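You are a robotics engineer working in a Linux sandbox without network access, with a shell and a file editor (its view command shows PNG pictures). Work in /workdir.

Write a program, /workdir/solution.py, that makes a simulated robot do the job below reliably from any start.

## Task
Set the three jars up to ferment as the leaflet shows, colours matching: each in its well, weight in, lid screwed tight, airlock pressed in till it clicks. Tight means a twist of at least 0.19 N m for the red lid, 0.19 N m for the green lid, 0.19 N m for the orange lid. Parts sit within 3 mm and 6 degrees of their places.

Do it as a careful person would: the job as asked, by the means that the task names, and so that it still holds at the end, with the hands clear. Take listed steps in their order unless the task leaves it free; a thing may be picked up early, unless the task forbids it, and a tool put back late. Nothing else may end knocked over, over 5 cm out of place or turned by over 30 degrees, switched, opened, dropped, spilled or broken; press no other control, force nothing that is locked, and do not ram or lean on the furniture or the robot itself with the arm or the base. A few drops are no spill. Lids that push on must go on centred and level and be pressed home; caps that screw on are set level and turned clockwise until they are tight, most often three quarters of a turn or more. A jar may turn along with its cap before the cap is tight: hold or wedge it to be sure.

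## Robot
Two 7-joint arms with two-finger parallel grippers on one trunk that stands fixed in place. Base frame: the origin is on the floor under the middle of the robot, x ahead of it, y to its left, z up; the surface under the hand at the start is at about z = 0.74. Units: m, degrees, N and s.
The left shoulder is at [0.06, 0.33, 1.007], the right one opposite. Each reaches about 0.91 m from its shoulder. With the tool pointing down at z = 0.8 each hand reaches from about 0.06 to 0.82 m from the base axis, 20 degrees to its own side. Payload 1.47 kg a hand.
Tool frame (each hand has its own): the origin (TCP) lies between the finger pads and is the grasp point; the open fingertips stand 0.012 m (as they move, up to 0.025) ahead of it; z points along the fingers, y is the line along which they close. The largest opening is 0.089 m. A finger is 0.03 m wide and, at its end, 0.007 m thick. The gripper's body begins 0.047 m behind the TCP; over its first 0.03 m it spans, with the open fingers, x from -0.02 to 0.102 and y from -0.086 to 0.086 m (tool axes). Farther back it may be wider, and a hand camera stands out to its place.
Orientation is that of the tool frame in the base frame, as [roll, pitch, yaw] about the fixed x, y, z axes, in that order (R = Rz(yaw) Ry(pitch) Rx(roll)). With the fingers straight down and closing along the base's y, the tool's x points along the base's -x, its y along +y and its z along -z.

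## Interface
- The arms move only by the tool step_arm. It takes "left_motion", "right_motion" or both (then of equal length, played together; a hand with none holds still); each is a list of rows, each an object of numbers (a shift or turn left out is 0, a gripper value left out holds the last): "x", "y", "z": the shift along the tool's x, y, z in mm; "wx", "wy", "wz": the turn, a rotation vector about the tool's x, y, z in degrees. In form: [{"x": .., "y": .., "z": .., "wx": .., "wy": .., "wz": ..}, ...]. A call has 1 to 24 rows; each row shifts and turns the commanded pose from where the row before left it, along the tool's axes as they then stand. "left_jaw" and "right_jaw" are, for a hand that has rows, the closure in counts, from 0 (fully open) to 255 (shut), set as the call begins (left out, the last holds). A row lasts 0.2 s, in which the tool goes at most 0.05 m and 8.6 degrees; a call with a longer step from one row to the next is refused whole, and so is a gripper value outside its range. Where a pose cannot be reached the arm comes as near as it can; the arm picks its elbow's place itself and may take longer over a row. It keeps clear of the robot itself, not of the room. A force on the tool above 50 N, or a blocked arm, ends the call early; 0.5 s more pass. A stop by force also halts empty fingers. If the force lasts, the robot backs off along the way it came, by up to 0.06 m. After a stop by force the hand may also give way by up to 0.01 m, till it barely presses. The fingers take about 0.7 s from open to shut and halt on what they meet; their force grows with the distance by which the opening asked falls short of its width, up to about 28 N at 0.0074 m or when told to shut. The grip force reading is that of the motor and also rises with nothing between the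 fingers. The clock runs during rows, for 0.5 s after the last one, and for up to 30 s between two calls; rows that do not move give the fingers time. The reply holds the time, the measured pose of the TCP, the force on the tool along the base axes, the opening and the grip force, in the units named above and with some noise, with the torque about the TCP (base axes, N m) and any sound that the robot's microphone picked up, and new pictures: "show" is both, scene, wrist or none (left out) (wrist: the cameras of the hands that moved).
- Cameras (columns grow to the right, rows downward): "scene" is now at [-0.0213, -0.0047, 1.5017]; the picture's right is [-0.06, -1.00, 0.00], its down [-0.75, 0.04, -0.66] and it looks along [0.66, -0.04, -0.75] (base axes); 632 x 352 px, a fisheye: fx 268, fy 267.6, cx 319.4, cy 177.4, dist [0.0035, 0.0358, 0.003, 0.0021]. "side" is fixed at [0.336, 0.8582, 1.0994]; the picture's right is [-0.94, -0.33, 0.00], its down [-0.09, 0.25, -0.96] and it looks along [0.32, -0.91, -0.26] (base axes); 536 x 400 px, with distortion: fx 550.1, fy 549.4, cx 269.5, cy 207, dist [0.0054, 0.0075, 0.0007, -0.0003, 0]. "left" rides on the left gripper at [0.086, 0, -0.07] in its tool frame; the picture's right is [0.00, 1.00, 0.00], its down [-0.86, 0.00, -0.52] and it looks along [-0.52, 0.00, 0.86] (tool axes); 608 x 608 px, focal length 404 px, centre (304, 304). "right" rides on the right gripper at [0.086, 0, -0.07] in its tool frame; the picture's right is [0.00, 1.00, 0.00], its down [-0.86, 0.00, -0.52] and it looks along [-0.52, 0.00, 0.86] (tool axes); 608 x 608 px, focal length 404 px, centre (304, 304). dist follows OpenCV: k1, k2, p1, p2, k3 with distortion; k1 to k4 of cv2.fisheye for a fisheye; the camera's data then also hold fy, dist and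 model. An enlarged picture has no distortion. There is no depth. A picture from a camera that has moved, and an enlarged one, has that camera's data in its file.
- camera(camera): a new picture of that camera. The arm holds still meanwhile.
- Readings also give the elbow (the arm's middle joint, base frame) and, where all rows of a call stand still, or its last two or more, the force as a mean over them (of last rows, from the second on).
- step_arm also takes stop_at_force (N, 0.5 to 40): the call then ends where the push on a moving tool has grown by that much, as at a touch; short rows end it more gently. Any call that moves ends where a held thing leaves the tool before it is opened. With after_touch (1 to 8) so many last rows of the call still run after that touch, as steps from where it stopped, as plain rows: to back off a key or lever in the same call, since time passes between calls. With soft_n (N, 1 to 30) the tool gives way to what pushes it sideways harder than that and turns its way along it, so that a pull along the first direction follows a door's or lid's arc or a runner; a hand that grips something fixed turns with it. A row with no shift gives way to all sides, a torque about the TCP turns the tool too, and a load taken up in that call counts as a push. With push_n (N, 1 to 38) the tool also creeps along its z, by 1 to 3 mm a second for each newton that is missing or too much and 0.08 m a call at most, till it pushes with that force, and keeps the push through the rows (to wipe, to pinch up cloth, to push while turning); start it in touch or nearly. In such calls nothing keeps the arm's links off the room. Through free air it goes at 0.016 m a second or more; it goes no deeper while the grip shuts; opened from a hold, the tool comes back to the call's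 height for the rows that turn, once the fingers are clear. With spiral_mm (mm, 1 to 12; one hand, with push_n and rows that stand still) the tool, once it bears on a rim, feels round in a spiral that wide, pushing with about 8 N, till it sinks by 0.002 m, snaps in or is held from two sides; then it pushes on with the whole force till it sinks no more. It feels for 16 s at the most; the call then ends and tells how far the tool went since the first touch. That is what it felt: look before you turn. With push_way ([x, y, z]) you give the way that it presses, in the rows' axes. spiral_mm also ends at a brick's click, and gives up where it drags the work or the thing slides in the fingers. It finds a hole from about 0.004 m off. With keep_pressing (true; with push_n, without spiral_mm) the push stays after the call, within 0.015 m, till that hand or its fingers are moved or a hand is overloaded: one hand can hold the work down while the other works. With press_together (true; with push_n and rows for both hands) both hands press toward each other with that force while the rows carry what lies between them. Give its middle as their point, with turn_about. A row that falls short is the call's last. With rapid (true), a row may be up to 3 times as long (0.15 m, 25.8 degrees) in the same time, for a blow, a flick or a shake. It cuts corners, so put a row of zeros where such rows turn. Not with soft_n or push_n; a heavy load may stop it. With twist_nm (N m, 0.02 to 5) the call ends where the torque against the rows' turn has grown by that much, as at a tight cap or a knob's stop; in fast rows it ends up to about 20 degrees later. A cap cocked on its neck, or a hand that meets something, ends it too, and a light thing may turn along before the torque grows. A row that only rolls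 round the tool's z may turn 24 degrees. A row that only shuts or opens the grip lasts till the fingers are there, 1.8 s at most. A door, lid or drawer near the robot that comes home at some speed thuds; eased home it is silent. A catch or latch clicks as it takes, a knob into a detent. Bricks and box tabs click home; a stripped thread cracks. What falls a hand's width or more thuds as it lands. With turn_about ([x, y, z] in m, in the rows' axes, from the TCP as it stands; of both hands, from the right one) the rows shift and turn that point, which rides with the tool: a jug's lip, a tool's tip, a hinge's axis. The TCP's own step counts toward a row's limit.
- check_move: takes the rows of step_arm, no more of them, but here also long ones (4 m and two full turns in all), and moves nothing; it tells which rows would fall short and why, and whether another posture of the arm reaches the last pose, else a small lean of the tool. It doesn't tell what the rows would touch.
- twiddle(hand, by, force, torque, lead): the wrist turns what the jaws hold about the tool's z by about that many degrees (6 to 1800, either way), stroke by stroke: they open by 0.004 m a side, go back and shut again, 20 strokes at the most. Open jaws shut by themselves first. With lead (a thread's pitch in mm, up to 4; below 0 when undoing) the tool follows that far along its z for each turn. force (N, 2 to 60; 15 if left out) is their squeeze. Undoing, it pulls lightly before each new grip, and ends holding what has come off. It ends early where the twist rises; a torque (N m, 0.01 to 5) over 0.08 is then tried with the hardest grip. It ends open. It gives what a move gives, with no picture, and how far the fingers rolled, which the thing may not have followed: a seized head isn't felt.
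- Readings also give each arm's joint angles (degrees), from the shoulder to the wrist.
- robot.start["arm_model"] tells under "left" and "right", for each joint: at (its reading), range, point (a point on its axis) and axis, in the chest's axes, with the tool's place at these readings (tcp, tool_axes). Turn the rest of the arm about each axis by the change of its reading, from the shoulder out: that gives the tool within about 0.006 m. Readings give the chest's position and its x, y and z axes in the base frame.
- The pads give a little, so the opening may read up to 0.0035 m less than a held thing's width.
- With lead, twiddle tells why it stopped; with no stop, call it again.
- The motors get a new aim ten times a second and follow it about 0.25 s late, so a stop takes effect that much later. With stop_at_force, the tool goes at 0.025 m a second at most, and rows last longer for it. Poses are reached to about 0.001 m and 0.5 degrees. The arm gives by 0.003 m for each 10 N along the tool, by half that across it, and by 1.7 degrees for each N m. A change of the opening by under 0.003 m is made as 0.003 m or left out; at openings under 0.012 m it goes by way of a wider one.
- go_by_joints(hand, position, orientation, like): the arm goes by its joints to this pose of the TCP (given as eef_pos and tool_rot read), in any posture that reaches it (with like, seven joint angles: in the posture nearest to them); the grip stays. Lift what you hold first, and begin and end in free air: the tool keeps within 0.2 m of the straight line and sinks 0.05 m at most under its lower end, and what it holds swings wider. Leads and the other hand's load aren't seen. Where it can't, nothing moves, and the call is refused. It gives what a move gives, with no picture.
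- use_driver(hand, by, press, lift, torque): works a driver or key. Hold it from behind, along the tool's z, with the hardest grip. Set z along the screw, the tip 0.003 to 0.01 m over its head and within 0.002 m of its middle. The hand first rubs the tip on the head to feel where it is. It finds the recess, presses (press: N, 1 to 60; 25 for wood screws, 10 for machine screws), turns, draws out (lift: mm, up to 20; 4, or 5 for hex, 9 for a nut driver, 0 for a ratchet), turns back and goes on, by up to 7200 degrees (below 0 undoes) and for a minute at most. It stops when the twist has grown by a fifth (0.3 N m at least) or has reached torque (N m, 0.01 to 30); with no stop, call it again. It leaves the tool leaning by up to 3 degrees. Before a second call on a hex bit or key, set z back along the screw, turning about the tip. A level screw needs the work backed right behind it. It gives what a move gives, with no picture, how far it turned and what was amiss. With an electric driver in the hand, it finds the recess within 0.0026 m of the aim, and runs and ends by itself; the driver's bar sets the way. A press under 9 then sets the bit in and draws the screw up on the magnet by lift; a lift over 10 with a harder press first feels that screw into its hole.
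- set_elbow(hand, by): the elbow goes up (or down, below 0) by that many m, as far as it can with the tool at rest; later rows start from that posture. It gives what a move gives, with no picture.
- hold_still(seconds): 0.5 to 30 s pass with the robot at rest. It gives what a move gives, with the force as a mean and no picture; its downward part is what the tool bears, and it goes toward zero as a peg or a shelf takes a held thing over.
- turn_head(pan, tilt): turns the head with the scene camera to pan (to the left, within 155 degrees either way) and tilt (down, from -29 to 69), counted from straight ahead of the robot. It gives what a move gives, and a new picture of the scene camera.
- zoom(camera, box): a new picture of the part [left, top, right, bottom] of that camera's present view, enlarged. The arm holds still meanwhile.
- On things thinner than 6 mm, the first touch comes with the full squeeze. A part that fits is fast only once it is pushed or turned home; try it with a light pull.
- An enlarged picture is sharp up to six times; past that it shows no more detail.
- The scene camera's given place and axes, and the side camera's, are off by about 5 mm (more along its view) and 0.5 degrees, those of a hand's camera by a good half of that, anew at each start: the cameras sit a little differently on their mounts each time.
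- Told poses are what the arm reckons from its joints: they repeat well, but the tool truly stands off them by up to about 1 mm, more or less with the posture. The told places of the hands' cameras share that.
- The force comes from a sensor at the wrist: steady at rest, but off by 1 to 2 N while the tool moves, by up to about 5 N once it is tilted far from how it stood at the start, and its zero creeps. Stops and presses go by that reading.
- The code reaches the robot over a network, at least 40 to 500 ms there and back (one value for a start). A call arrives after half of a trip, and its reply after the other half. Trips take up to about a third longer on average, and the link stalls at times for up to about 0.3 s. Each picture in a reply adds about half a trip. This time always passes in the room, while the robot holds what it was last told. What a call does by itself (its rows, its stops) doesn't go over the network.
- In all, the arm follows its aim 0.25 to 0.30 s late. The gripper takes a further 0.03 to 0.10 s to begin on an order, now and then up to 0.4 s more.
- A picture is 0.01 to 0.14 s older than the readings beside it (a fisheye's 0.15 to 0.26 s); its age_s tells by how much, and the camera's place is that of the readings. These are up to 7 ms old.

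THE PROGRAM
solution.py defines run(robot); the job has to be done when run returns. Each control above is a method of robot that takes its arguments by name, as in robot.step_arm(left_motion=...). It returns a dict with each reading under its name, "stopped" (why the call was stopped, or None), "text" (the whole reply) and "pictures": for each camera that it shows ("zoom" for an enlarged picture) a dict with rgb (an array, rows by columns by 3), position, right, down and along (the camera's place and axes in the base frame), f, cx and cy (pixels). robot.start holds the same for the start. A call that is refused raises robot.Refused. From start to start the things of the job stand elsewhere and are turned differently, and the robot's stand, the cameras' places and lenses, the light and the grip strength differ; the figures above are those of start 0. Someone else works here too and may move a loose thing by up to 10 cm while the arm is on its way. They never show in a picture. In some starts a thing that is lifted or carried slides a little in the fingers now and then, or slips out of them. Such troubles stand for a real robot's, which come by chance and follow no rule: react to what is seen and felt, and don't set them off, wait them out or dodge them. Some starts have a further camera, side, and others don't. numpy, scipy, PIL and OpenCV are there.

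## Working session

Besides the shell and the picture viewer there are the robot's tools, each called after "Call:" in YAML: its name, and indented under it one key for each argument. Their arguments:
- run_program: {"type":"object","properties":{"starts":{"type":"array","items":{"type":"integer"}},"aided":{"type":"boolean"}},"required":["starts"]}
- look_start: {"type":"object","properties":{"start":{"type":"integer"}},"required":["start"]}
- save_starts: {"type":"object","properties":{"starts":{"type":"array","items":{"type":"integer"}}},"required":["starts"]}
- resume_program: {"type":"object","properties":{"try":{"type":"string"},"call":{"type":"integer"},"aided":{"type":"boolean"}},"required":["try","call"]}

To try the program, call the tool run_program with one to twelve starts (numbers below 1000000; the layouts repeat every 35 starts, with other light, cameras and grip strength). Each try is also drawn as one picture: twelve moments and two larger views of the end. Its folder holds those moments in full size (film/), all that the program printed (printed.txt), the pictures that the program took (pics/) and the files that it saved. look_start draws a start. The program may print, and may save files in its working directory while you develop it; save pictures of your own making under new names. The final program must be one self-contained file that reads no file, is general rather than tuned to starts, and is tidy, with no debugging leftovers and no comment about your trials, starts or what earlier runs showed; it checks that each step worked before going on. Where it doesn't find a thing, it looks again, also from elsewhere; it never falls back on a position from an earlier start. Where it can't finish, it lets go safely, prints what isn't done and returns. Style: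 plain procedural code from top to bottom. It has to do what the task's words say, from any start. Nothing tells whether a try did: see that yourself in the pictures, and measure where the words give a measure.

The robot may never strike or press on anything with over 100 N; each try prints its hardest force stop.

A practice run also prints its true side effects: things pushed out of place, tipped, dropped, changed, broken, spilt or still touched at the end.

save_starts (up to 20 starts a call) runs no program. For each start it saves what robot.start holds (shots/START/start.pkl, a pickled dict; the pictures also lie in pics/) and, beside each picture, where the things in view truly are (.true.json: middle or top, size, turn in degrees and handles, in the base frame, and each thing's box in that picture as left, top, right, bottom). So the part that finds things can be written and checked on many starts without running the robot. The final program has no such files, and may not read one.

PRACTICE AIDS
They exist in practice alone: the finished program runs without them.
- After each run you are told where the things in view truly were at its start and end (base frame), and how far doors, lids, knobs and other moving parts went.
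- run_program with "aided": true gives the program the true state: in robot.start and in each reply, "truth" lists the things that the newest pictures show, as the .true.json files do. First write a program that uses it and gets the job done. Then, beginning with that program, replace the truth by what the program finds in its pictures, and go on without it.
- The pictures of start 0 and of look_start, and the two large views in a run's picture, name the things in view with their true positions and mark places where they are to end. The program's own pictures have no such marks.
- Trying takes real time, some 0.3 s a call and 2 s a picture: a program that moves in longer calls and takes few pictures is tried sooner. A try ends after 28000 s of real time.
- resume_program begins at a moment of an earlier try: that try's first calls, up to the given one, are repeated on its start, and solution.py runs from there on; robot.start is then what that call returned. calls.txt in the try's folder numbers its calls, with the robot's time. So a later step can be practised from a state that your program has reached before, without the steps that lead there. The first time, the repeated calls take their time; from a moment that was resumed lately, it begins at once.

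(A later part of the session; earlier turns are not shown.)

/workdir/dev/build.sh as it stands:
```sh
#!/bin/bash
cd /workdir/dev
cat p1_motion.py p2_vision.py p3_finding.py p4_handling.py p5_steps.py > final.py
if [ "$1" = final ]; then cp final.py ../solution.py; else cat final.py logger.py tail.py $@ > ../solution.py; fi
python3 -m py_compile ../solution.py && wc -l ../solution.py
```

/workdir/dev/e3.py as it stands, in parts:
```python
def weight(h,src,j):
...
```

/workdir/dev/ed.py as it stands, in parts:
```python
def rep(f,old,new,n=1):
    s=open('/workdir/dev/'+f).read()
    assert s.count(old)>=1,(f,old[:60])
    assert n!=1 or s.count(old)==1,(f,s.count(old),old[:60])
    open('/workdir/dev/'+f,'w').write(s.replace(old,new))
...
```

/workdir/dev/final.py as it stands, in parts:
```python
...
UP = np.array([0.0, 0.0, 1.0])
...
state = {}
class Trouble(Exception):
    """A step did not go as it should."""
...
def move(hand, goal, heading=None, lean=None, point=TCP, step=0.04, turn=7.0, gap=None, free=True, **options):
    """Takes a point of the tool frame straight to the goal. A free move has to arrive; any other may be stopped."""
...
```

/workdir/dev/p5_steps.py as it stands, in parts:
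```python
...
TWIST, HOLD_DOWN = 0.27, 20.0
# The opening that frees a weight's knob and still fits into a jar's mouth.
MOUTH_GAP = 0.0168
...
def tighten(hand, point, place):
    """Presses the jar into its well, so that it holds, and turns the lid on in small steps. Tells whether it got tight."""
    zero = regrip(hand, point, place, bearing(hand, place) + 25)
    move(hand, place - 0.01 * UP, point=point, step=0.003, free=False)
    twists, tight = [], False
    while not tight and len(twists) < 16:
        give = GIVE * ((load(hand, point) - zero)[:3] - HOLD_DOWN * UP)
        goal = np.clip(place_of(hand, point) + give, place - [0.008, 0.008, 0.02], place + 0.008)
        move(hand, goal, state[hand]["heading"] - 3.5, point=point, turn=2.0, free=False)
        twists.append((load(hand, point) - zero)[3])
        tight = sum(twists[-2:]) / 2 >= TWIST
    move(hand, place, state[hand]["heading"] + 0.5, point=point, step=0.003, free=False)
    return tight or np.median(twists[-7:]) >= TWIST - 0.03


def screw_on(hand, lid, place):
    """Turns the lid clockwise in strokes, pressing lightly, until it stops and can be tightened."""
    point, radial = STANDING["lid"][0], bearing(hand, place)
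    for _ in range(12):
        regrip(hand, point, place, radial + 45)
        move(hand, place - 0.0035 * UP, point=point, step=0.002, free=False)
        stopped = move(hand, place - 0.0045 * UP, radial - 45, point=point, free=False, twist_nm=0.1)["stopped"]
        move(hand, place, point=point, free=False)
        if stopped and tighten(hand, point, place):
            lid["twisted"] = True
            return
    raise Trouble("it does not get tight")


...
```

```bash
cd /workdir/dev; cat logger.py tail.py; cat ed.py
```

```text
# ---- development only
import pickle, os
np.set_printoptions(precision=4,suppress=True,linewidth=200)
LOGF=open('log.txt','w'); PICS=[]
def log(*a): LOGF.write(' '.join(map(str,a))+'\n'); LOGF.flush()
class Proxy:
    def __init__(s,r): s.r=r; s.start=r.start; s.Refused=r.Refused; s.n=0; s.truth=r.start.get('truth')
    def __getattr__(s,name):
        def f(**kw):
            s.n+=1
            try: r=getattr(s.r,name)(**kw)
            except Exception as e: log(s.n,name,'REFUSED',e); raise
            if r.get('truth'): s.truth=r['truth']
            h=kw.get('hand') or ('left' if 'left_motion' in kw else 'right' if 'right_motion' in kw else None)
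            ex=[l[:260].replace("the commanded pose now lies on the row's line, as far along as the tool got",'') for l in r['text'].split('\n') if not l.startswith(('left_','right_','chest','head','t:','stops so far')) and 'joints allow' not in l and 'times; it has' not in l]
            j=lambda v:' '.join(map(str,v))
            if h and h+'_eef_pos' in r: log(s.n,r['t'],h[0],j(r[h+'_eef_pos']),'|',j(r[h+'_tool_rot']),'F',j(r[h+'_contact_force']),'T',j(r[h+'_wrist_torque']),'g',r[h+'_finger_gap'],'q',j(int(x) for x in r[h+'_joint angles']),*ex)
            elif name!='camera': log(s.n,name,*ex)
            return r
        return f
def true(name,near=None):
    c=[t for t in state['robot'].truth if t['name']==name]
    if near is not None: c.sort(key=lambda t:apart(t['centre'],near))
    return c[0]
def logtruth(*names):
    for t in state['robot'].truth:
        if any(n in t['name'] for n in names): log('   TRUE',t['name'],t['centre'],t['yaw'],t['tilt'],t['foot_top_z'])


JN={'red':'beet jar','green':'bean jar','orange':'carrot jar'}
import copy, time
def tstr(thing):
    T=state['robot'].truth
    if not T: return ''
    k=thing['kind']; name={'jar':JN[thing['colour']],'mouth':JN[thing['colour']],'weight':'glass weight'}.get(k) or f"{thing['colour']} {k}"
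    c=sorted([t for t in T if t['name']==name],key=lambda t:apart(t['centre'],thing['foot']))
    if not c: return 'TRUE unseen'
    H={'jar':0.108,'mouth':0.108,'weight':0.022,'lid':0.020,'airlock':0.083}[k]
    return f"err {np.round((thing['foot']+thing['axis']*H/2-c[0]['centre'])*1000,1)} true tilt {c[0]['tilt']} z {c[0]['foot_top_z'][0]}"
def dstr(t):
    return f"{t['colour']} {t['kind']} {np.round(t['foot'],4)} tilt {math.degrees(math.acos(min(1,t['axis'][2]))):.1f} sc {t.get('score',0):.2f} sup {t.get('support',0):.2f} "+(tstr(t) if t['kind']!='well' else '')
def hook(name,after=None,before=None):
    f=globals()[name]
    def g(*a,**k):
        if before: before(*a,**k)
        r=f(*a,**k)
        if after: after(r,*a,**k)
        return r
    globals()[name]=g
def keep(r,hand):
    PICS.append(dict(n=state['robot'].n,fixtures=list(state['fixtures']),top=state['top'],hand=hand,mount=state['mount'][hand].copy(),table=state['table'][hand],truth=state['robot'].truth,things=copy.deepcopy(state['things']),wells=copy.deepcopy(state['wells']),reading={k:v for k,v in state['reading'].items() if k.startswith(hand)}))
    log('  PIC',state['robot'].n,hand)
hook('photograph',keep)
hook('survey',lambda r:[log('# survey',dstr(t),'LOST'*t['lost']) for t in [*state['wells'].values(),*state['things'].values()]])
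hook('calibrate',lambda r,h:(log('# mount',h,np.round(state['mount'][h]*1000,1),'shift',state['head shift'],[w['foot'] for w in state['wells'].values()]),logtruth('board') if state['robot'].truth else 0))
hook('locate',lambda r,h,t:log('# locate',h,r,dstr(t)))
hook('study',lambda r,p,t:log('# study',dstr(r),r['axis']))
hook('pick',lambda r,t,g:log('# picked',dstr(t)),lambda t,g:log('# grip',t['colour'],t['kind'],g['hand'],'off %.0f lean %.0f cost %.0f'%(g['heading']-bearing(g['hand'],g['tcp']),g['lean'],g['cost']),'direct' if g['direct'] else 'RELAY'))
_fit=fit; SUP=[]
def fit(*a,**k):
    r=_fit(*a,**k); SUP.append(r['support']); return r
hook('inspect',lambda r,h,t:log('# inspect',np.round(r[0]*1000,1),'lean %.1f best %.2f'%(r[1],max(SUP)),tstr(as_held(h,t))),lambda h,t:SUP.clear())
hook('put_down',lambda r,h,t:log('# put down',dstr(t)))
hook('recover',None,lambda:log('# RECOVER'))
hook('tighten',lambda r,*a:log('# tighten',r,np.round((np.array(TW[2::2])-TW[0])[:,3],2).tolist(),'F',np.round((TW[-1]-TW[0])[:3],1)),lambda *a:TW.clear())
TW=[]
hook('load',lambda r,*a:TW.append(r))
hook('press',lambda r,h,z,m,d:log('# press',m,'clicks',state['clicks'],np.round((TW[-1]-z)[:3],1),len(TW),'z %.4f'%place_of(h)[2]),lambda *a:TW.clear())
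hook('refind',lambda r,p,t,*a:log('  refind',dstr(r)) if t['kind']!='well' else 0)
def _look(f):
    def g(t):
        r=f(t); log('# LOOK',f.__name__,r,dstr(t) if r or t.get('there') else t['colour']); return r
    return g
STEPS=tuple((k,c,_look(a),b,e) for k,c,a,b,e in STEPS)
_print=print
def print(*a):
    _print(*a); log('# PRINT',*a)
_run=run
def run(robot):
    t0=time.time()
    try: _run(Proxy(robot))
    except Exception as e:
        import traceback; _print('CRASH',repr(e)[:300],[(f.name,f.lineno) for f in traceback.extract_tb(e.__traceback__)][-6:])
    finally:
        pickle.dump(PICS,open('pics.pkl','wb')); _print('calls',state['robot'].n,'t',state['reading']['t'],'real %.0f cpu %.0f'%(time.time()-t0,time.process_time()))
def rep(f,old,new,n=1):
    s=open('/workdir/dev/'+f).read()
    assert s.count(old)>=1,(f,old[:60])
    assert n!=1 or s.count(old)==1,(f,s.count(old),old[:60])
    open('/workdir/dev/'+f,'w').write(s.replace(old,new))
def repdef(f,name,new):
    import re
    s=open('/workdir/dev/'+f).read()
    i=s.index(f'def {name}('); m=re.search(r'\n\n\n(?=\S)',s[i:]); j=i+m.start() if m else len(s.rstrip('\n'))
    open('/workdir/dev/'+f,'w').write(s[:i]+new.strip('\n')+s[j:])
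```

```bash
cd /workdir/dev; python3 - <<'E'
from ed import *
rep('p5_steps.py','''    move(hand, place, state[hand]["heading"] + 0.5, point=point, step=0.003, free=False)
''','''    move(hand, place - STEADYING, state[hand]["heading"] + 0.5, point=point, step=0.003, free=False)
''')
rep('p5_steps.py','''        move(hand, place - 0.0035 * UP, point=point, step=0.002, free=False)
        stopped = move(hand, place - 0.0045 * UP, radial - 45, point=point, free=False, twist_nm=0.1)["stopped"]
        move(hand, place, point=point, free=False)
        if stopped and tighten(hand, point, place):
''','''        move(hand, place - STEADYING, point=point, step=0.002, free=False)
        if move(hand, place - STEADYING - 0.001 * UP, radial - 45, point=point, free=False, twist_nm=0.1)["stopped"]:
            move(hand, place - STEADYING, point=point, step=0.002, free=False)
            if tighten(hand, point, place):
''')
rep('p5_steps.py','''            lid["twisted"] = True
            return
    raise Trouble("it does not get tight")''','''                lid["twisted"] = True
                return
    raise Trouble("it does not get tight")''')
rep('p5_steps.py','''# The opening that frees''','''# How far the hand aims below a lid that it turns or lets go of: the push keeps the jar from rocking and jolting its weight.
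STEADYING = 0.0045 * UP
# The opening that frees''')
E
./build.sh drops.py; sed -n '/^def screw_on/,/^def screw_lid_on/p' p5_steps.py
```

```text
1464 ../solution.py
def screw_on(hand, lid, place):
    """Turns the lid clockwise in strokes, pressing lightly, until it stops and can be tightened."""
    point, radial = STANDING["lid"][0], bearing(hand, place)
    for _ in range(12):
        regrip(hand, point, place, radial + 45)
        move(hand, place - STEADYING, point=point, step=0.002, free=False)
        if move(hand, place - STEADYING - 0.001 * UP, radial - 45, point=point, free=False, twist_nm=0.1)["stopped"]:
            move(hand, place - STEADYING, point=point, step=0.002, free=False)
            if tighten(hand, point, place):
                lid["twisted"] = True
                return
    raise Trouble("it does not get tight")


def screw_lid_on(lid):
```

Call:
run_program:
  starts: [76,79,86,87,71,105,110,113,117,124]
  aided: true

```text
start 76: the program ran to its end; ended at 1274 s after 601 calls; force stops 0; side effects: none; picture: runs/034_start76/film.png
truly, at the start (base frame, m): jar board middle [0.723, -0.047, 0.754], turned -84.0 degrees; beet jar middle [0.816, 0.284, 0.794], turned -49.0 degrees; glass weight middle [0.589, 0.301, 0.751], turned -93.0 degrees; bean jar middle [0.721, 0.389, 0.794], turned -86.0 degrees; glass weight middle [0.492, 0.143, 0.751], turned -96.0 degrees; carrot jar middle [0.662, 0.231, 0.794], turned -96.0 degrees; glass weight middle [0.552, 0.073, 0.751], turned -125.0 degrees; red lid middle [0.445, -0.32, 0.75], turned -122.0 degrees; red airlock middle [0.707, -0.345, 0.793], turned -86.0 degrees; green lid middle [0.601, -0.372, 0.75], turned -77.0 degrees; green airlock middle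 [0.712, -0.415, 0.793], turned -86.0 degrees; orange lid middle [0.505, -0.135, 0.75], turned -122.0 degrees; orange airlock middle [0.701, -0.276, 0.793], turned -86.0 degrees; airlock stand middle [0.707, -0.345, 0.754], turned -86.0 degrees
truly, at the end (base frame, m): jar board middle [0.724, -0.046, 0.754], turned -84.0 degrees; beet jar middle [0.714, 0.059, 0.802], turned -78.0 degrees; glass weight middle [0.715, 0.058, 0.829], turned -123.0 degrees; bean jar middle [0.725, -0.045, 0.802], turned -111.0 degrees; glass weight middle [0.725, -0.045, 0.829], turned -38.0 degrees; carrot jar middle [0.735, -0.15, 0.802], turned -132.0 degrees; glass weight middle [0.736, -0.149, 0.829], turned -171.0 degrees; red lid middle [0.714, 0.059, 0.854], turned -139.0 degrees; red airlock middle [0.714, 0.059, 0.89], turned 5.0 degrees; green lid middle [0.725, -0.045, 0.854], turned 59.0 degrees; green airlock middle [0.725, -0.045, 0.89], turned -62.0 degrees; orange lid middle [0.735, -0.15, 0.854], turned 162.0 degrees; orange airlock middle [0.735, -0.15, 0.89], turned 168.0 degrees
The green weight: it slipped out of the fingers.
The green weight: it slipped out of the fingers.
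The red lid: it slipped out of the fingers.
The orange airlock: it slipped out of the fingers.
All three jars are set up.
calls 601 t 1274.1 real 1356 cpu 59

start 79: the program ran to its end; ended at 578 s after 315 calls; force stops 0; side effects: none; picture: runs/034_start79/film.png
truly, at the start (base frame, m): jar board middle [0.726, -0.051, 0.754], turned -91.0 degrees; beet jar middle [0.804, 0.31, 0.794], turned -80.0 degrees; glass weight middle [0.525, 0.325, 0.751], turned -93.0 degrees; bean jar middle [0.646, 0.392, 0.794], turned -123.0 degrees; glass weight middle [0.562, 0.233, 0.751], turned -91.0 degrees; carrot jar middle [0.751, 0.215, 0.794], turned -96.0 degrees; glass weight middle [0.488, 0.037, 0.751], turned -85.0 degrees; red lid middle [0.439, -0.377, 0.75], turned -111.0 degrees; red airlock middle [0.738, -0.363, 0.793], turned -89.0 degrees; green lid middle [0.616, -0.345, 0.75], turned -101.0 degrees; green airlock middle [0.74, -0.433, 0.793], turned -89.0 degrees; orange lid middle [0.537, -0.226, 0.75], turned -87.0 degrees; orange airlock middle [0.736, -0.293, 0.793], turned -89.0 degrees
truly, at the end (base frame, m): jar board middle [0.727, -0.051, 0.754], turned -91.0 degrees; beet jar middle [0.73, 0.053, 0.802], turned -103.0 degrees; glass weight middle [0.731, 0.053, 0.829], turned -117.0 degrees; bean jar middle [0.728, -0.051, 0.802], turned -153.0 degrees; glass weight middle [0.728, -0.051, 0.829], turned -125.0 degrees; carrot jar middle [0.725, -0.156, 0.802], turned -131.0 degrees; glass weight middle [0.726, -0.157, 0.829], turned -86.0 degrees; red lid middle [0.628, 0.096, 0.75], turned 0.0 degrees; red airlock middle [0.738, -0.363, 0.793], turned -89.0 degrees; green lid middle [0.616, -0.345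, 0.75], turned -101.0 degrees; green airlock middle [0.74, -0.433, 0.793], turned -89.0 degrees; orange lid middle [0.537, -0.226, 0.75], turned -87.0 degrees; orange airlock middle [0.736, -0.293, 0.793], turned -89.0 degrees
The green weight: it slipped out of the fingers.
The orange weight: it is no longer there.
The red lid: it slipped out of the fingers.
The red lid: the right arm did not get through: out of reach.
The red lid: the right arm did not get through: out of reach.
It could not be put on a free spot: the right arm did not get through: out of reach.
The red lid: the right arm did not get through: out of reach.
The red lid: the right arm did not get through: out of reach.
The red lid: the right arm did not get through: out of reach.
The red lid: the right arm did not get through: out of reach.
The red lid: the right arm did not get through: out of reach.
Stopping: the red lid could not be placed.
Not done: the red lid is not screwed tight; the green lid is not screwed tight; the orange lid is not screwed tight; the red airlock is not pressed in; the green airlock is not pressed in; the orange airlock is not pressed in.
calls 315 t 578.3 real 585 cpu 64

start 86: the program ran to its end; ended at 1360 s after 782 calls; force stops 0; side effects: none; picture: runs/034_start86/film.png
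truly, at the start (base frame, m): jar board middle [0.674, -0.042, 0.754], turned -88.0 degrees; beet jar middle [0.849, 0.224, 0.794], turned -111.0 degrees; glass weight middle [0.472, 0.246, 0.751], turned -58.0 degrees; bean jar middle [0.829, 0.336, 0.794], turned -79.0 degrees; glass weight middle [0.595, 0.276, 0.751], turned -109.0 degrees; carrot jar middle [0.728, 0.185, 0.794], turned -109.0 degrees; glass weight middle [0.528, 0.075, 0.751], turned -51.0 degrees; red lid middle [0.515, -0.373, 0.75], turned -80.0 degrees; red airlock middle [0.735, -0.364, 0.793], turned -75.0 degrees; green lid middle [0.514, -0.221, 0.75], turned -75.0 degrees; green airlock middle [0.752, -0.432, 0.793], turned -75.0 degrees; orange lid middle [0.618, -0.275, 0.75], turned -107.0 degrees; orange airlock middle [0.717, -0.296, 0.793], turned -75.0 degrees
truly, at the end (base frame, m): jar board middle [0.674, -0.042, 0.754], turned -88.0 degrees; beet jar middle [0.669, 0.064, 0.802], turned -130.0 degrees; glass weight middle [0.674, -0.04, 0.829], turned -82.0 degrees; bean jar middle [0.674, -0.041, 0.802], turned -82.0 degrees; glass weight middle [0.669, 0.063, 0.829], turned -145.0 degrees; carrot jar middle [0.678, -0.145, 0.802], turned -132.0 degrees; glass weight middle [0.678, -0.145, 0.829], turned -80.0 degrees; red lid middle [0.669, 0.064, 0.854], turned -92.0 degrees; red airlock middle [0.669, 0.064, 0.89], turned -92.0 degrees; green lid middle [0.674, -0.041, 0.854], turned -105.0 degrees; green airlock middle [0.854, -0.304, 0.756], turned -172.0 degrees; orange lid middle [0.678, -0.145, 0.854], turned -157.0 degrees; orange airlock middle [0.717, -0.296, 0.793], turned -75.0 degrees
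The red weight: it slipped out of the fingers.
The red lid: it slipped out of the fingers.
The red airlock: it slipped out of the fingers.
The green airlock: it slipped out of the fingers.
The green airlock: it is nowhere to be seen.
The green airlock: it is nowhere to be seen.
The green airlock: it is nowhere to be seen.
The green airlock: it is nowhere to be seen.
The green airlock: it is nowhere to be seen.
The green airlock: it is nowhere to be seen.
The green airlock: it is nowhere to be seen.
Stopping: the green airlock could not be placed.
Not done: the green airlock is not pressed in; the orange airlock is not pressed in.
calls 782 t 1359.6 real 1396 cpu 113

start 87: the program ran to its end; ended at 51 s after 22 calls; force stops 0; side effects: none; picture: runs/034_start87/film.png
truly, at the start (base frame, m): jar board middle [0.727, -0.062, 0.754], turned -88.0 degrees; beet jar middle [0.709, 0.288, 0.794], turned -100.0 degrees; glass weight middle [0.475, 0.163, 0.751], turned -97.0 degrees; bean jar middle [0.769, 0.394, 0.794], turned -114.0 degrees; glass weight middle [0.613, 0.258, 0.751], turned -129.0 degrees; carrot jar middle [0.767, 0.166, 0.794], turned -84.0 degrees; glass weight middle [0.608, 0.151, 0.751], turned -123.0 degrees; red lid middle [0.487, -0.323, 0.75], turned -101.0 degrees; red airlock middle [0.732, -0.36, 0.793], turned -109.0 degrees; green lid middle [0.621, -0.377, 0.75], turned -75.0 degrees; green airlock middle [0.709, -0.426, 0.793], turned -109.0 degrees; orange lid middle [0.583, -0.258, 0.75], turned -101.0 degrees; orange airlock middle [0.755, -0.294, 0.793], turned -109.0 degrees
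truly, at the end (base frame, m): jar board middle [0.727, -0.062, 0.754], turned -88.0 degrees; beet jar middle [0.709, 0.288, 0.794], turned -100.0 degrees; glass weight middle [0.475, 0.163, 0.751], turned -97.0 degrees; bean jar middle [0.769, 0.394, 0.794], turned -114.0 degrees; glass weight middle [0.613, 0.258, 0.751], turned -129.0 degrees; carrot jar middle [0.767, 0.166, 0.794], turned -84.0 degrees; glass weight middle [0.608, 0.151, 0.751], turned -123.0 degrees; red lid middle [0.487, -0.323, 0.75], turned -101.0 degrees; red airlock middle [0.732, -0.36, 0.793], turned -109.0 degrees; green lid middle [0.621, -0.377, 0.75], turned -75.0 degrees; green airlock middle [0.709, -0.426, 0.793], turned -109.0 degrees; orange lid middle [0.583, -0.258, 0.75], turned -101.0 degrees; orange airlock middle [0.755, -0.294, 0.793], turned -109.0 degrees; airlock stand middle [0.732, -0.36, 0.754], turned -109.0 degrees
Stopping: the left arm did not get through: out of reach.
The left hand could not be parked: the left arm did not get through: out of reach.
Not done: the orange jar is not in its well; the green jar is not in its well; the red jar is not in its well; the red weight is not in its jar; the green weight is not in its jar; the orange weight is not in its jar; the red lid is not screwed tight; the green lid is not screwed tight; the orange lid is not screwed tight; the red airlock is not pressed in; the green airlock is not pressed in; the orange airlock is not pressed in.
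calls 22 t 50.6 real 54 cpu 9

start 71: the program ran to its end; ended at 1312 s after 699 calls; force stops 0; side effects: none; picture: runs/034_start71/film.png
truly, at the start (base frame, m): jar board middle [0.685, -0.045, 0.754], turned -86.0 degrees; beet jar middle [0.825, 0.263, 0.794], turned -49.0 degrees; glass weight middle [0.472, 0.3, 0.751], turned -110.0 degrees; bean jar middle [0.672, 0.309, 0.794], turned -122.0 degrees; glass weight middle [0.569, 0.276, 0.751], turned -78.0 degrees; carrot jar middle [0.677, 0.208, 0.794], turned -105.0 degrees; glass weight middle [0.574, 0.191, 0.751], turned -98.0 degrees; red lid middle [0.503, -0.345, 0.75], turned -87.0 degrees; red airlock middle [0.709, -0.372, 0.793], turned -83.0 degrees; green lid middle [0.595, -0.371, 0.75], turned -72.0 degrees; green airlock middle [0.717, -0.442, 0.793], turned -83.0 degrees; orange lid middle [0.542, -0.195, 0.75], turned -64.0 degrees; orange airlock middle [0.701, -0.303, 0.793], turned -83.0 degrees; airlock stand middle [0.709, -0.372, 0.754], turned -83.0 degrees
truly, at the end (base frame, m): jar board middle [0.688, -0.045, 0.754], turned -86.0 degrees; beet jar middle [0.679, 0.061, 0.802], turned -76.0 degrees; glass weight middle [0.688, -0.046, 0.829], turned -150.0 degrees; bean jar middle [0.688, -0.044, 0.802], turned -155.0 degrees; glass weight middle [0.679, 0.058, 0.829], turned -108.0 degrees; carrot jar middle [0.697, -0.15, 0.802], turned -85.0 degrees; glass weight middle [0.697, -0.15, 0.829], turned -134.0 degrees; red lid middle [0.679, 0.061, 0.854], turned -96.0 degrees; red airlock middle [0.679, 0.061, 0.89], turned -99.0 degrees; green lid middle [0.688, -0.044, 0.854], turned -44.0 degrees; green airlock middle [0.688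, -0.044, 0.89], turned -44.0 degrees; orange lid middle [0.697, -0.15, 0.854], turned 105.0 degrees; orange airlock middle [0.697, -0.15, 0.89], turned -108.0 degrees
The orange weight: it slipped out of the fingers.
The orange lid: it slipped out of the fingers.
The red airlock: it slipped out of the fingers.
The red airlock: the fingers did not close on it.
The orange airlock: it slipped out of the fingers.
All three jars are set up.
calls 699 t 1311.7 real 1377 cpu 85

start 105: the program ran to its end; ended at 1290 s after 680 calls; force stops 0; side effects: none; picture: runs/034_start105/film.png
truly, at the start (base frame, m): jar board middle [0.707, -0.058, 0.754], turned -89.0 degrees; beet jar middle [0.832, 0.262, 0.794], turned -63.0 degrees; glass weight middle [0.442, 0.254, 0.751], turned -113.0 degrees; bean jar middle [0.73, 0.337, 0.794], turned -79.0 degrees; glass weight middle [0.607, 0.23, 0.751], turned -97.0 degrees; carrot jar middle [0.687, 0.216, 0.794], turned -112.0 degrees; glass weight middle [0.607, 0.058, 0.751], turned -79.0 degrees; red lid middle [0.565, -0.458, 0.75], turned -86.0 degrees; red airlock middle [0.758, -0.377, 0.793], turned -107.0 degrees; green lid middle [0.577, -0.336, 0.75], turned -72.0 degrees; green airlock middle [0.737, -0.443, 0.793], turned -107.0 degrees; orange lid middle [0.564, -0.219, 0.75], turned -87.0 degrees; orange airlock middle [0.779, -0.31, 0.793], turned -107.0 degrees
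truly, at the end (base frame, m): jar board middle [0.709, -0.057, 0.754], turned -89.0 degrees; beet jar middle [0.708, 0.048, 0.802], turned -14.0 degrees; glass weight middle [0.71, -0.056, 0.829], turned -154.0 degrees; bean jar middle [0.709, -0.057, 0.802], turned -115.0 degrees; glass weight middle [0.708, 0.047, 0.829], turned -108.0 degrees; carrot jar middle [0.711, -0.161, 0.802], turned -145.0 degrees; glass weight middle [0.71, -0.161, 0.829], turned 103.0 degrees; red lid middle [0.708, 0.048, 0.854], turned -86.0 degrees; red airlock middle [0.708, 0.048, 0.89], turned -100.0 degrees; green lid middle [0.709, -0.057, 0.854], turned -92.0 degrees; green airlock middle [0.709, -0.057, 0.89], turned -70.0 degrees; orange lid middle [0.711, -0.161, 0.854], turned -141.0 degrees; orange airlock middle [0.711, -0.161, 0.89], turned -45.0 degrees
The red jar: it slipped out of the fingers.
The orange weight: it slipped out of the fingers.
The red lid: it slipped out of the fingers.
The red airlock: it slipped out of the fingers.
The orange airlock: it slipped out of the fingers.
All three jars are set up.
calls 680 t 1290.1 real 1364 cpu 66

start 110: the program ran to its end; ended at 1337 s after 816 calls; force stops 0; side effects: none; picture: runs/034_start110/film.png
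truly, at the start (base frame, m): jar board middle [0.685, -0.05, 0.754], turned -90.0 degrees; beet jar middle [0.866, 0.218, 0.794], turned -49.0 degrees; glass weight middle [0.617, 0.293, 0.751], turned -126.0 degrees; bean jar middle [0.714, 0.328, 0.794], turned -86.0 degrees; glass weight middle [0.487, 0.106, 0.751], turned -115.0 degrees; carrot jar middle [0.676, 0.186, 0.794], turned -93.0 degrees; glass weight middle [0.562, 0.088, 0.751], turned -120.0 degrees; red lid middle [0.593, -0.463, 0.75], turned -108.0 degrees; red airlock middle [0.756, -0.336, 0.793], turned -90.0 degrees; green lid middle [0.539, -0.335, 0.75], turned -77.0 degrees; green airlock middle [0.757, -0.406, 0.793], turned -90.0 degrees; orange lid middle [0.667, -0.298, 0.75], turned -102.0 degrees; orange airlock middle [0.756, -0.266, 0.793], turned -90.0 degrees; airlock stand middle [0.756, -0.336, 0.754], turned -90.0 degrees
truly, at the end (base frame, m): jar board middle [0.686, -0.049, 0.754], turned -90.0 degrees; beet jar middle [0.687, 0.057, 0.802], turned -69.0 degrees; glass weight middle [0.687, 0.055, 0.829], turned -154.0 degrees; bean jar middle [0.687, -0.048, 0.802], turned -119.0 degrees; glass weight middle [0.686, -0.152, 0.829], turned -145.0 degrees; carrot jar middle [0.685, -0.153, 0.802], turned -133.0 degrees; glass weight middle [0.688, -0.048, 0.829], turned -128.0 degrees; red lid middle [0.687, 0.057, 0.854], turned -109.0 degrees; red airlock middle [0.687, 0.057, 0.89], turned 59.0 degrees; green lid middle [0.687, -0.048, 0.854], turned -94.0 degrees; green airlock middle [0.377, -0.576, 0.756], turned 82.0 degrees; orange lid middle [0.685, -0.153, 0.854], turned -97.0 degrees; orange airlock middle [0.756, -0.266, 0.793], turned -90.0 degrees
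The orange jar: it slipped out of the fingers.
The red weight: it slipped out of the fingers.
The orange lid: it slipped out of the fingers.
The orange lid: it is no longer there.
The red airlock: it slipped out of the fingers.
The green airlock: it slipped out of the fingers.
The green airlock: it is nowhere to be seen.
The green airlock: it is nowhere to be seen.
The green airlock: it is nowhere to be seen.
The green airlock: it is nowhere to be seen.
The green airlock: it is nowhere to be seen.
The green airlock: it is nowhere to be seen.
The green airlock: it is nowhere to be seen.
Stopping: the green airlock could not be placed.
Not done: the green airlock is not pressed in; the orange airlock is not pressed in.
calls 816 t 1337.3 real 1382 cpu 107

start 113: the program ran to its end; ended at 383 s after 206 calls; force stops 0; side effects: none; picture: runs/034_start113/film.png
truly, at the start (base frame, m): jar board middle [0.701, -0.048, 0.754], turned -89.0 degrees; beet jar middle [0.817, 0.167, 0.794], turned -74.0 degrees; glass weight middle [0.467, 0.237, 0.751], turned -91.0 degrees; bean jar middle [0.831, 0.31, 0.794], turned -57.0 degrees; glass weight middle [0.539, 0.262, 0.751], turned -72.0 degrees; carrot jar middle [0.673, 0.223, 0.794], turned -98.0 degrees; glass weight middle [0.589, 0.184, 0.751], turned -58.0 degrees; red lid middle [0.455, -0.345, 0.75], turned -128.0 degrees; red airlock middle [0.694, -0.401, 0.793], turned -100.0 degrees; green lid middle [0.556, -0.377, 0.75], turned -77.0 degrees; green airlock middle [0.682, -0.47, 0.793], turned -100.0 degrees; orange lid middle [0.597, -0.135, 0.75], turned -118.0 degrees; orange airlock middle [0.707, -0.332, 0.793], turned -100.0 degrees
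truly, at the end (base frame, m): jar board middle [0.701, -0.048, 0.754], turned -89.0 degrees; beet jar middle [0.699, 0.057, 0.802], turned -83.0 degrees; glass weight middle [0.447, 0.238, 0.751], turned -126.0 degrees; bean jar middle [0.702, -0.048, 0.802], turned -87.0 degrees; glass weight middle [0.699, 0.057, 0.829], turned -81.0 degrees; carrot jar middle [0.704, -0.154, 0.802], turned -120.0 degrees; glass weight middle [0.702, -0.048, 0.829], turned -87.0 degrees; red lid middle [0.455, -0.345, 0.75], turned -128.0 degrees; red airlock middle [0.694, -0.401, 0.793], turned -100.0 degrees; green lid middle [0.556, -0.377, 0.75], turned -77.0 degrees; green airlock middle [0.682, -0.47, 0.793], turned -100.0 degrees; orange lid middle [0.597, -0.135, 0.75], turned -118.0 degrees; orange airlock middle [0.707, -0.332, 0.793], turned -100.0 degrees; airlock stand middle [0.694, -0.401, 0.754], turned -100.0 degrees
The orange weight: it slipped out of the fingers.
The orange weight: the left arm did not get through: out of reach.
The orange weight: the left arm did not get through: out of reach.
The orange weight: the left arm did not get through: out of reach.
The orange weight: the left arm did not get through: out of reach.
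The orange weight: the left arm did not get through: out of reach.
The orange weight: the left arm did not get through: out of reach.
The orange weight: the left arm did not get through: out of reach.
The orange weight: the left arm did not get through: out of reach.
Stopping: the left arm did not get through: out of reach.
The left hand could not be parked: the left arm did not get through: out of reach.
Not done: the orange weight is not in its jar; the red lid is not screwed tight; the green lid is not screwed tight; the orange lid is not screwed tight; the red airlock is not pressed in; the green airlock is not pressed in; the orange airlock is not pressed in.
calls 206 t 382.7 real 384 cpu 38

start 117: the program ran to its end; ended at 1144 s after 600 calls; force stops 0; side effects: none; picture: runs/034_start117/film.png
truly, at the start (base frame, m): jar board middle [0.685, -0.05, 0.754], turned -90.0 degrees; beet jar middle [0.876, 0.27, 0.794], turned -47.0 degrees; glass weight middle [0.675, 0.242, 0.751], turned -74.0 degrees; bean jar middle [0.637, 0.409, 0.794], turned -114.0 degrees; glass weight middle [0.501, 0.239, 0.751], turned -85.0 degrees; carrot jar middle [0.827, 0.108, 0.794], turned -68.0 degrees; glass weight middle [0.503, 0.097, 0.751], turned -80.0 degrees; red lid middle [0.645, -0.493, 0.75], turned -92.0 degrees; red airlock middle [0.74, -0.364, 0.793], turned -80.0 degrees; green lid middle [0.607, -0.379, 0.75], turned -53.0 degrees; green airlock middle [0.752, -0.433, 0.793], turned -80.0 degrees; orange lid middle [0.521, -0.201, 0.75], turned -65.0 degrees; orange airlock middle [0.728, -0.295, 0.793], turned -80.0 degrees
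truly, at the end (base frame, m): jar board middle [0.686, -0.049, 0.754], turned -90.0 degrees; beet jar middle [0.687, 0.057, 0.802], turned -74.0 degrees; glass weight middle [0.689, 0.055, 0.829], turned -87.0 degrees; bean jar middle [0.687, -0.049, 0.802], turned -173.0 degrees; glass weight middle [0.687, -0.051, 0.829], turned -112.0 degrees; carrot jar middle [0.687, -0.154, 0.802], turned -88.0 degrees; glass weight middle [0.688, -0.154, 0.829], turned -111.0 degrees; red lid middle [0.687, 0.057, 0.854], turned -89.0 degrees; red airlock middle [0.786, -0.374, 0.756], turned -3.0 degrees; green lid middle [0.687, -0.049, 0.854], turned -46.0 degrees; green airlock middle [0.75, -0.434, 0.793], turned -79.0 degrees; orange lid middle [0.687, -0.154, 0.854], turned -108.0 degrees; orange airlock middle [0.728, -0.295, 0.793], turned -80.0 degrees
The green weight: it slipped out of the fingers.
The green weight: it slipped out of the fingers.
The green lid: it slipped out of the fingers.
The red airlock: it slipped out of the fingers.
The red airlock: the fingers met something.
The red airlock: something is in the hand's way.
The red airlock: the fingers met something.
The red airlock: something is in the hand's way.
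The red airlock: something is in the hand's way.
The red airlock: the fingers met something.
The red airlock: the fingers met something.
Stopping: the red airlock could not be placed.
Not done: the red airlock is not pressed in; the green airlock is not pressed in; the orange airlock is not pressed in.
calls 600 t 1144.2 real 1171 cpu 76

start 124: the program ran to its end; ended at 1321 s after 652 calls; force stops 0; side effects: none; picture: runs/034_start124/film.png
truly, at the start (base frame, m): jar board middle [0.71, -0.042, 0.754], turned -95.0 degrees; beet jar middle [0.801, 0.32, 0.794], turned -90.0 degrees; glass weight middle [0.523, 0.316, 0.751], turned -59.0 degrees; bean jar middle [0.631, 0.394, 0.794], turned -85.0 degrees; glass weight middle [0.463, 0.106, 0.751], turned -112.0 degrees; carrot jar middle [0.705, 0.197, 0.794], turned -92.0 degrees; glass weight middle [0.474, 0.025, 0.751], turned -60.0 degrees; red lid middle [0.599, -0.426, 0.75], turned -111.0 degrees; red airlock middle [0.714, -0.36, 0.793], turned -97.0 degrees; green lid middle [0.528, -0.24, 0.75], turned -121.0 degrees; green airlock middle [0.706, -0.429, 0.793], turned -97.0 degrees; orange lid middle [0.617, -0.267, 0.75], turned -90.0 degrees; orange airlock middle [0.722, -0.29, 0.793], turned -97.0 degrees
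truly, at the end (base frame, m): jar board middle [0.712, -0.042, 0.754], turned -95.0 degrees; beet jar middle [0.722, 0.063, 0.802], turned -122.0 degrees; glass weight middle [0.721, 0.063, 0.829], turned -92.0 degrees; bean jar middle [0.713, -0.042, 0.802], turned -129.0 degrees; glass weight middle [0.714, -0.043, 0.829], turned -91.0 degrees; carrot jar middle [0.704, -0.146, 0.802], turned -114.0 degrees; glass weight middle [0.705, -0.146, 0.829], turned -90.0 degrees; red lid middle [0.722, 0.063, 0.854], turned -115.0 degrees; red airlock middle [0.722, 0.063, 0.89], turned -160.0 degrees; green lid middle [0.713, -0.042, 0.854], turned -159.0 degrees; green airlock middle [0.713, -0.042, 0.89], turned -56.0 degrees; orange lid middle [0.704, -0.146, 0.854], turned -113.0 degrees; orange airlock middle [0.704, -0.146, 0.89], turned -166.0 degrees
The green weight: it slipped out of the fingers.
The orange lid: it slipped out of the fingers.
The red airlock: it slipped out of the fingers.
The orange airlock: it slipped out of the fingers.
All three jars are set up.
calls 652 t 1320.9 real 1405 cpu 68
```

```bash
cd /workdir; grep -v '^# survey' runs/034_start87/log.txt | cut -c1-420 | tail -22; echo; grep -n 'PRINT' runs/034_start113/log.txt | head -3;  grep -n 'PRINT' runs/034_start79/log.txt | head -6
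```

```text
6 20.1 r 0.6562 -0.2231 0.971 | 179.9 -14.9 20.6 F 0.6 -0.4 -0.2 T 0.05 0.08 0.02 g 0.0888 q -10 16 22 101 -4 48 -7
  PIC 7 right
8 24.1 r 0.6553 -0.1026 0.9696 | -179.9 -0.2 -99.1 F -0.1 -0.5 -0.4 T 0.07 0.0 0.01 g 0.0888 q 18 34 4 68 -2 77 121
  PIC 9 right
10 28.1 r 0.6553 -0.103 0.9698 | 180.0 -0.3 20.8 F 0.8 -0.3 -0.2 T 0.05 0.13 0.01 g 0.0888 q 4 36 25 68 -15 77 7
  PIC 11 right
12 32.0 r 0.6558 -0.1031 0.9705 | 180.0 -0.1 140.8 F 0.3 -0.5 0.2 T 0.07 0.04 0.01 g 0.0888 q -5 42 44 66 -28 81 -105
  PIC 13 right
# mount right [-0.5 -0.4  5.  -0.1 -4.1 -2.7] shift [-0.005  0.011 -0.   ] [array([0.7228, 0.043 , 0.768 ]), array([ 0.726 , -0.0619,  0.768 ]), array([ 0.7292, -0.1669,  0.768 ])]
   TRUE jar board [0.727, -0.062, 0.754] -88.0 0 [0.74, 0.768]
14 37.8 r 0.4375 -0.5622 0.9974 | -179.7 -0.1 -23.2 F 0.0 -0.4 0.0 T 0.07 0.01 0.01 g 0.0888 q -49 -6 16 118 2 67 -10
15 38.9 r 0.4202 -0.6 0.9992 | -179.8 0.0 -36.8 F 0.2 -0.2 0.3 T 0.05 0.03 0.01 g 0.0888 q -51 -5 14 117 1 67 -1
16 42.6 l 0.6517 0.088 0.9702 | -179.9 -15.0 -31.5 F 1.1 0.0 -0.1 T 0.0 0.13 -0.02 g 0.0888 q 0 24 26 92 -10 51 -3
  PIC 17 left
18 45.1 l 0.472 0.1193 0.9699 | -179.9 -7.6 -91.6 F 0.1 -0.3 -0.1 T 0.04 -0.01 -0.02 g 0.0888 q -12 -4 35 121 11 59 -73
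19 48.2 l 0.6491 -0.0312 0.9689 | -179.7 0.1 -151.6 F -0.6 -0.6 0.0 T 0.11 -0.08 -0.02 g 0.0888 q 24 63 40 21 -35 98 -113
  PIC 20 left
21 49.7 l 0.6316 -0.02 0.9705 | 179.5 -0.3 -144.0 F 0.1 -0.1 0.7 T 0.02 0.01 -0.01 g 0.0888 q 34 72 52 -2 -53 109 -111 left hand out of reach, approached as far as the arm can: row 2 (row 2: joint 4 at its end (1 is at the shoulder); short by 0.027 m and 8.0 degrees)
# PRINT Stopping: the left arm did not get through: out of reach.
22 50.6 l 0.6317 -0.0177 0.971 | 179.4 -0.3 -143.5 F 0.3 -0.4 0.5 T 0.07 0.04 -0.01 g 0.0888 q 34 72 52 -3 -53 109 -111 left hand out of reach, approached as far as the arm can: row 1 (row 1: joint 4 at its end (1 is at the shoulder); short by 0.023 m and 5.0 degrees)
# PRINT The left hand could not be parked: the left arm did not get through: out of reach.
# PRINT Not done: the orange jar is not in its well; the green jar is not in its well; the red jar is not in its well; the red weight is not in its jar; the green weight is not in its jar; the orange weight is not in its jar; the red lid is not screwed tight; the green lid is not screwed tight; the orange lid is not screwed tight; the red airlock is not pressed in; the green airlock is not pressed in; the orange airl

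275:# PRINT The orange weight: it slipped out of the fingers.
280:# PRINT The orange weight: the left arm did not get through: out of reach.
284:# PRINT The orange weight: the left arm did not get through: out of reach.
217:# PRINT The green weight: it slipped out of the fingers.
290:# PRINT The orange weight: it is no longer there.
351:# PRINT The red lid: it slipped out of the fingers.
378:# PRINT The red lid: the right arm did not get through: out of reach.
413:# PRINT The red lid: the right arm did not get through: out of reach.
420:# PRINT It could not be put on a free spot: the right arm did not get through: out of reach.
```

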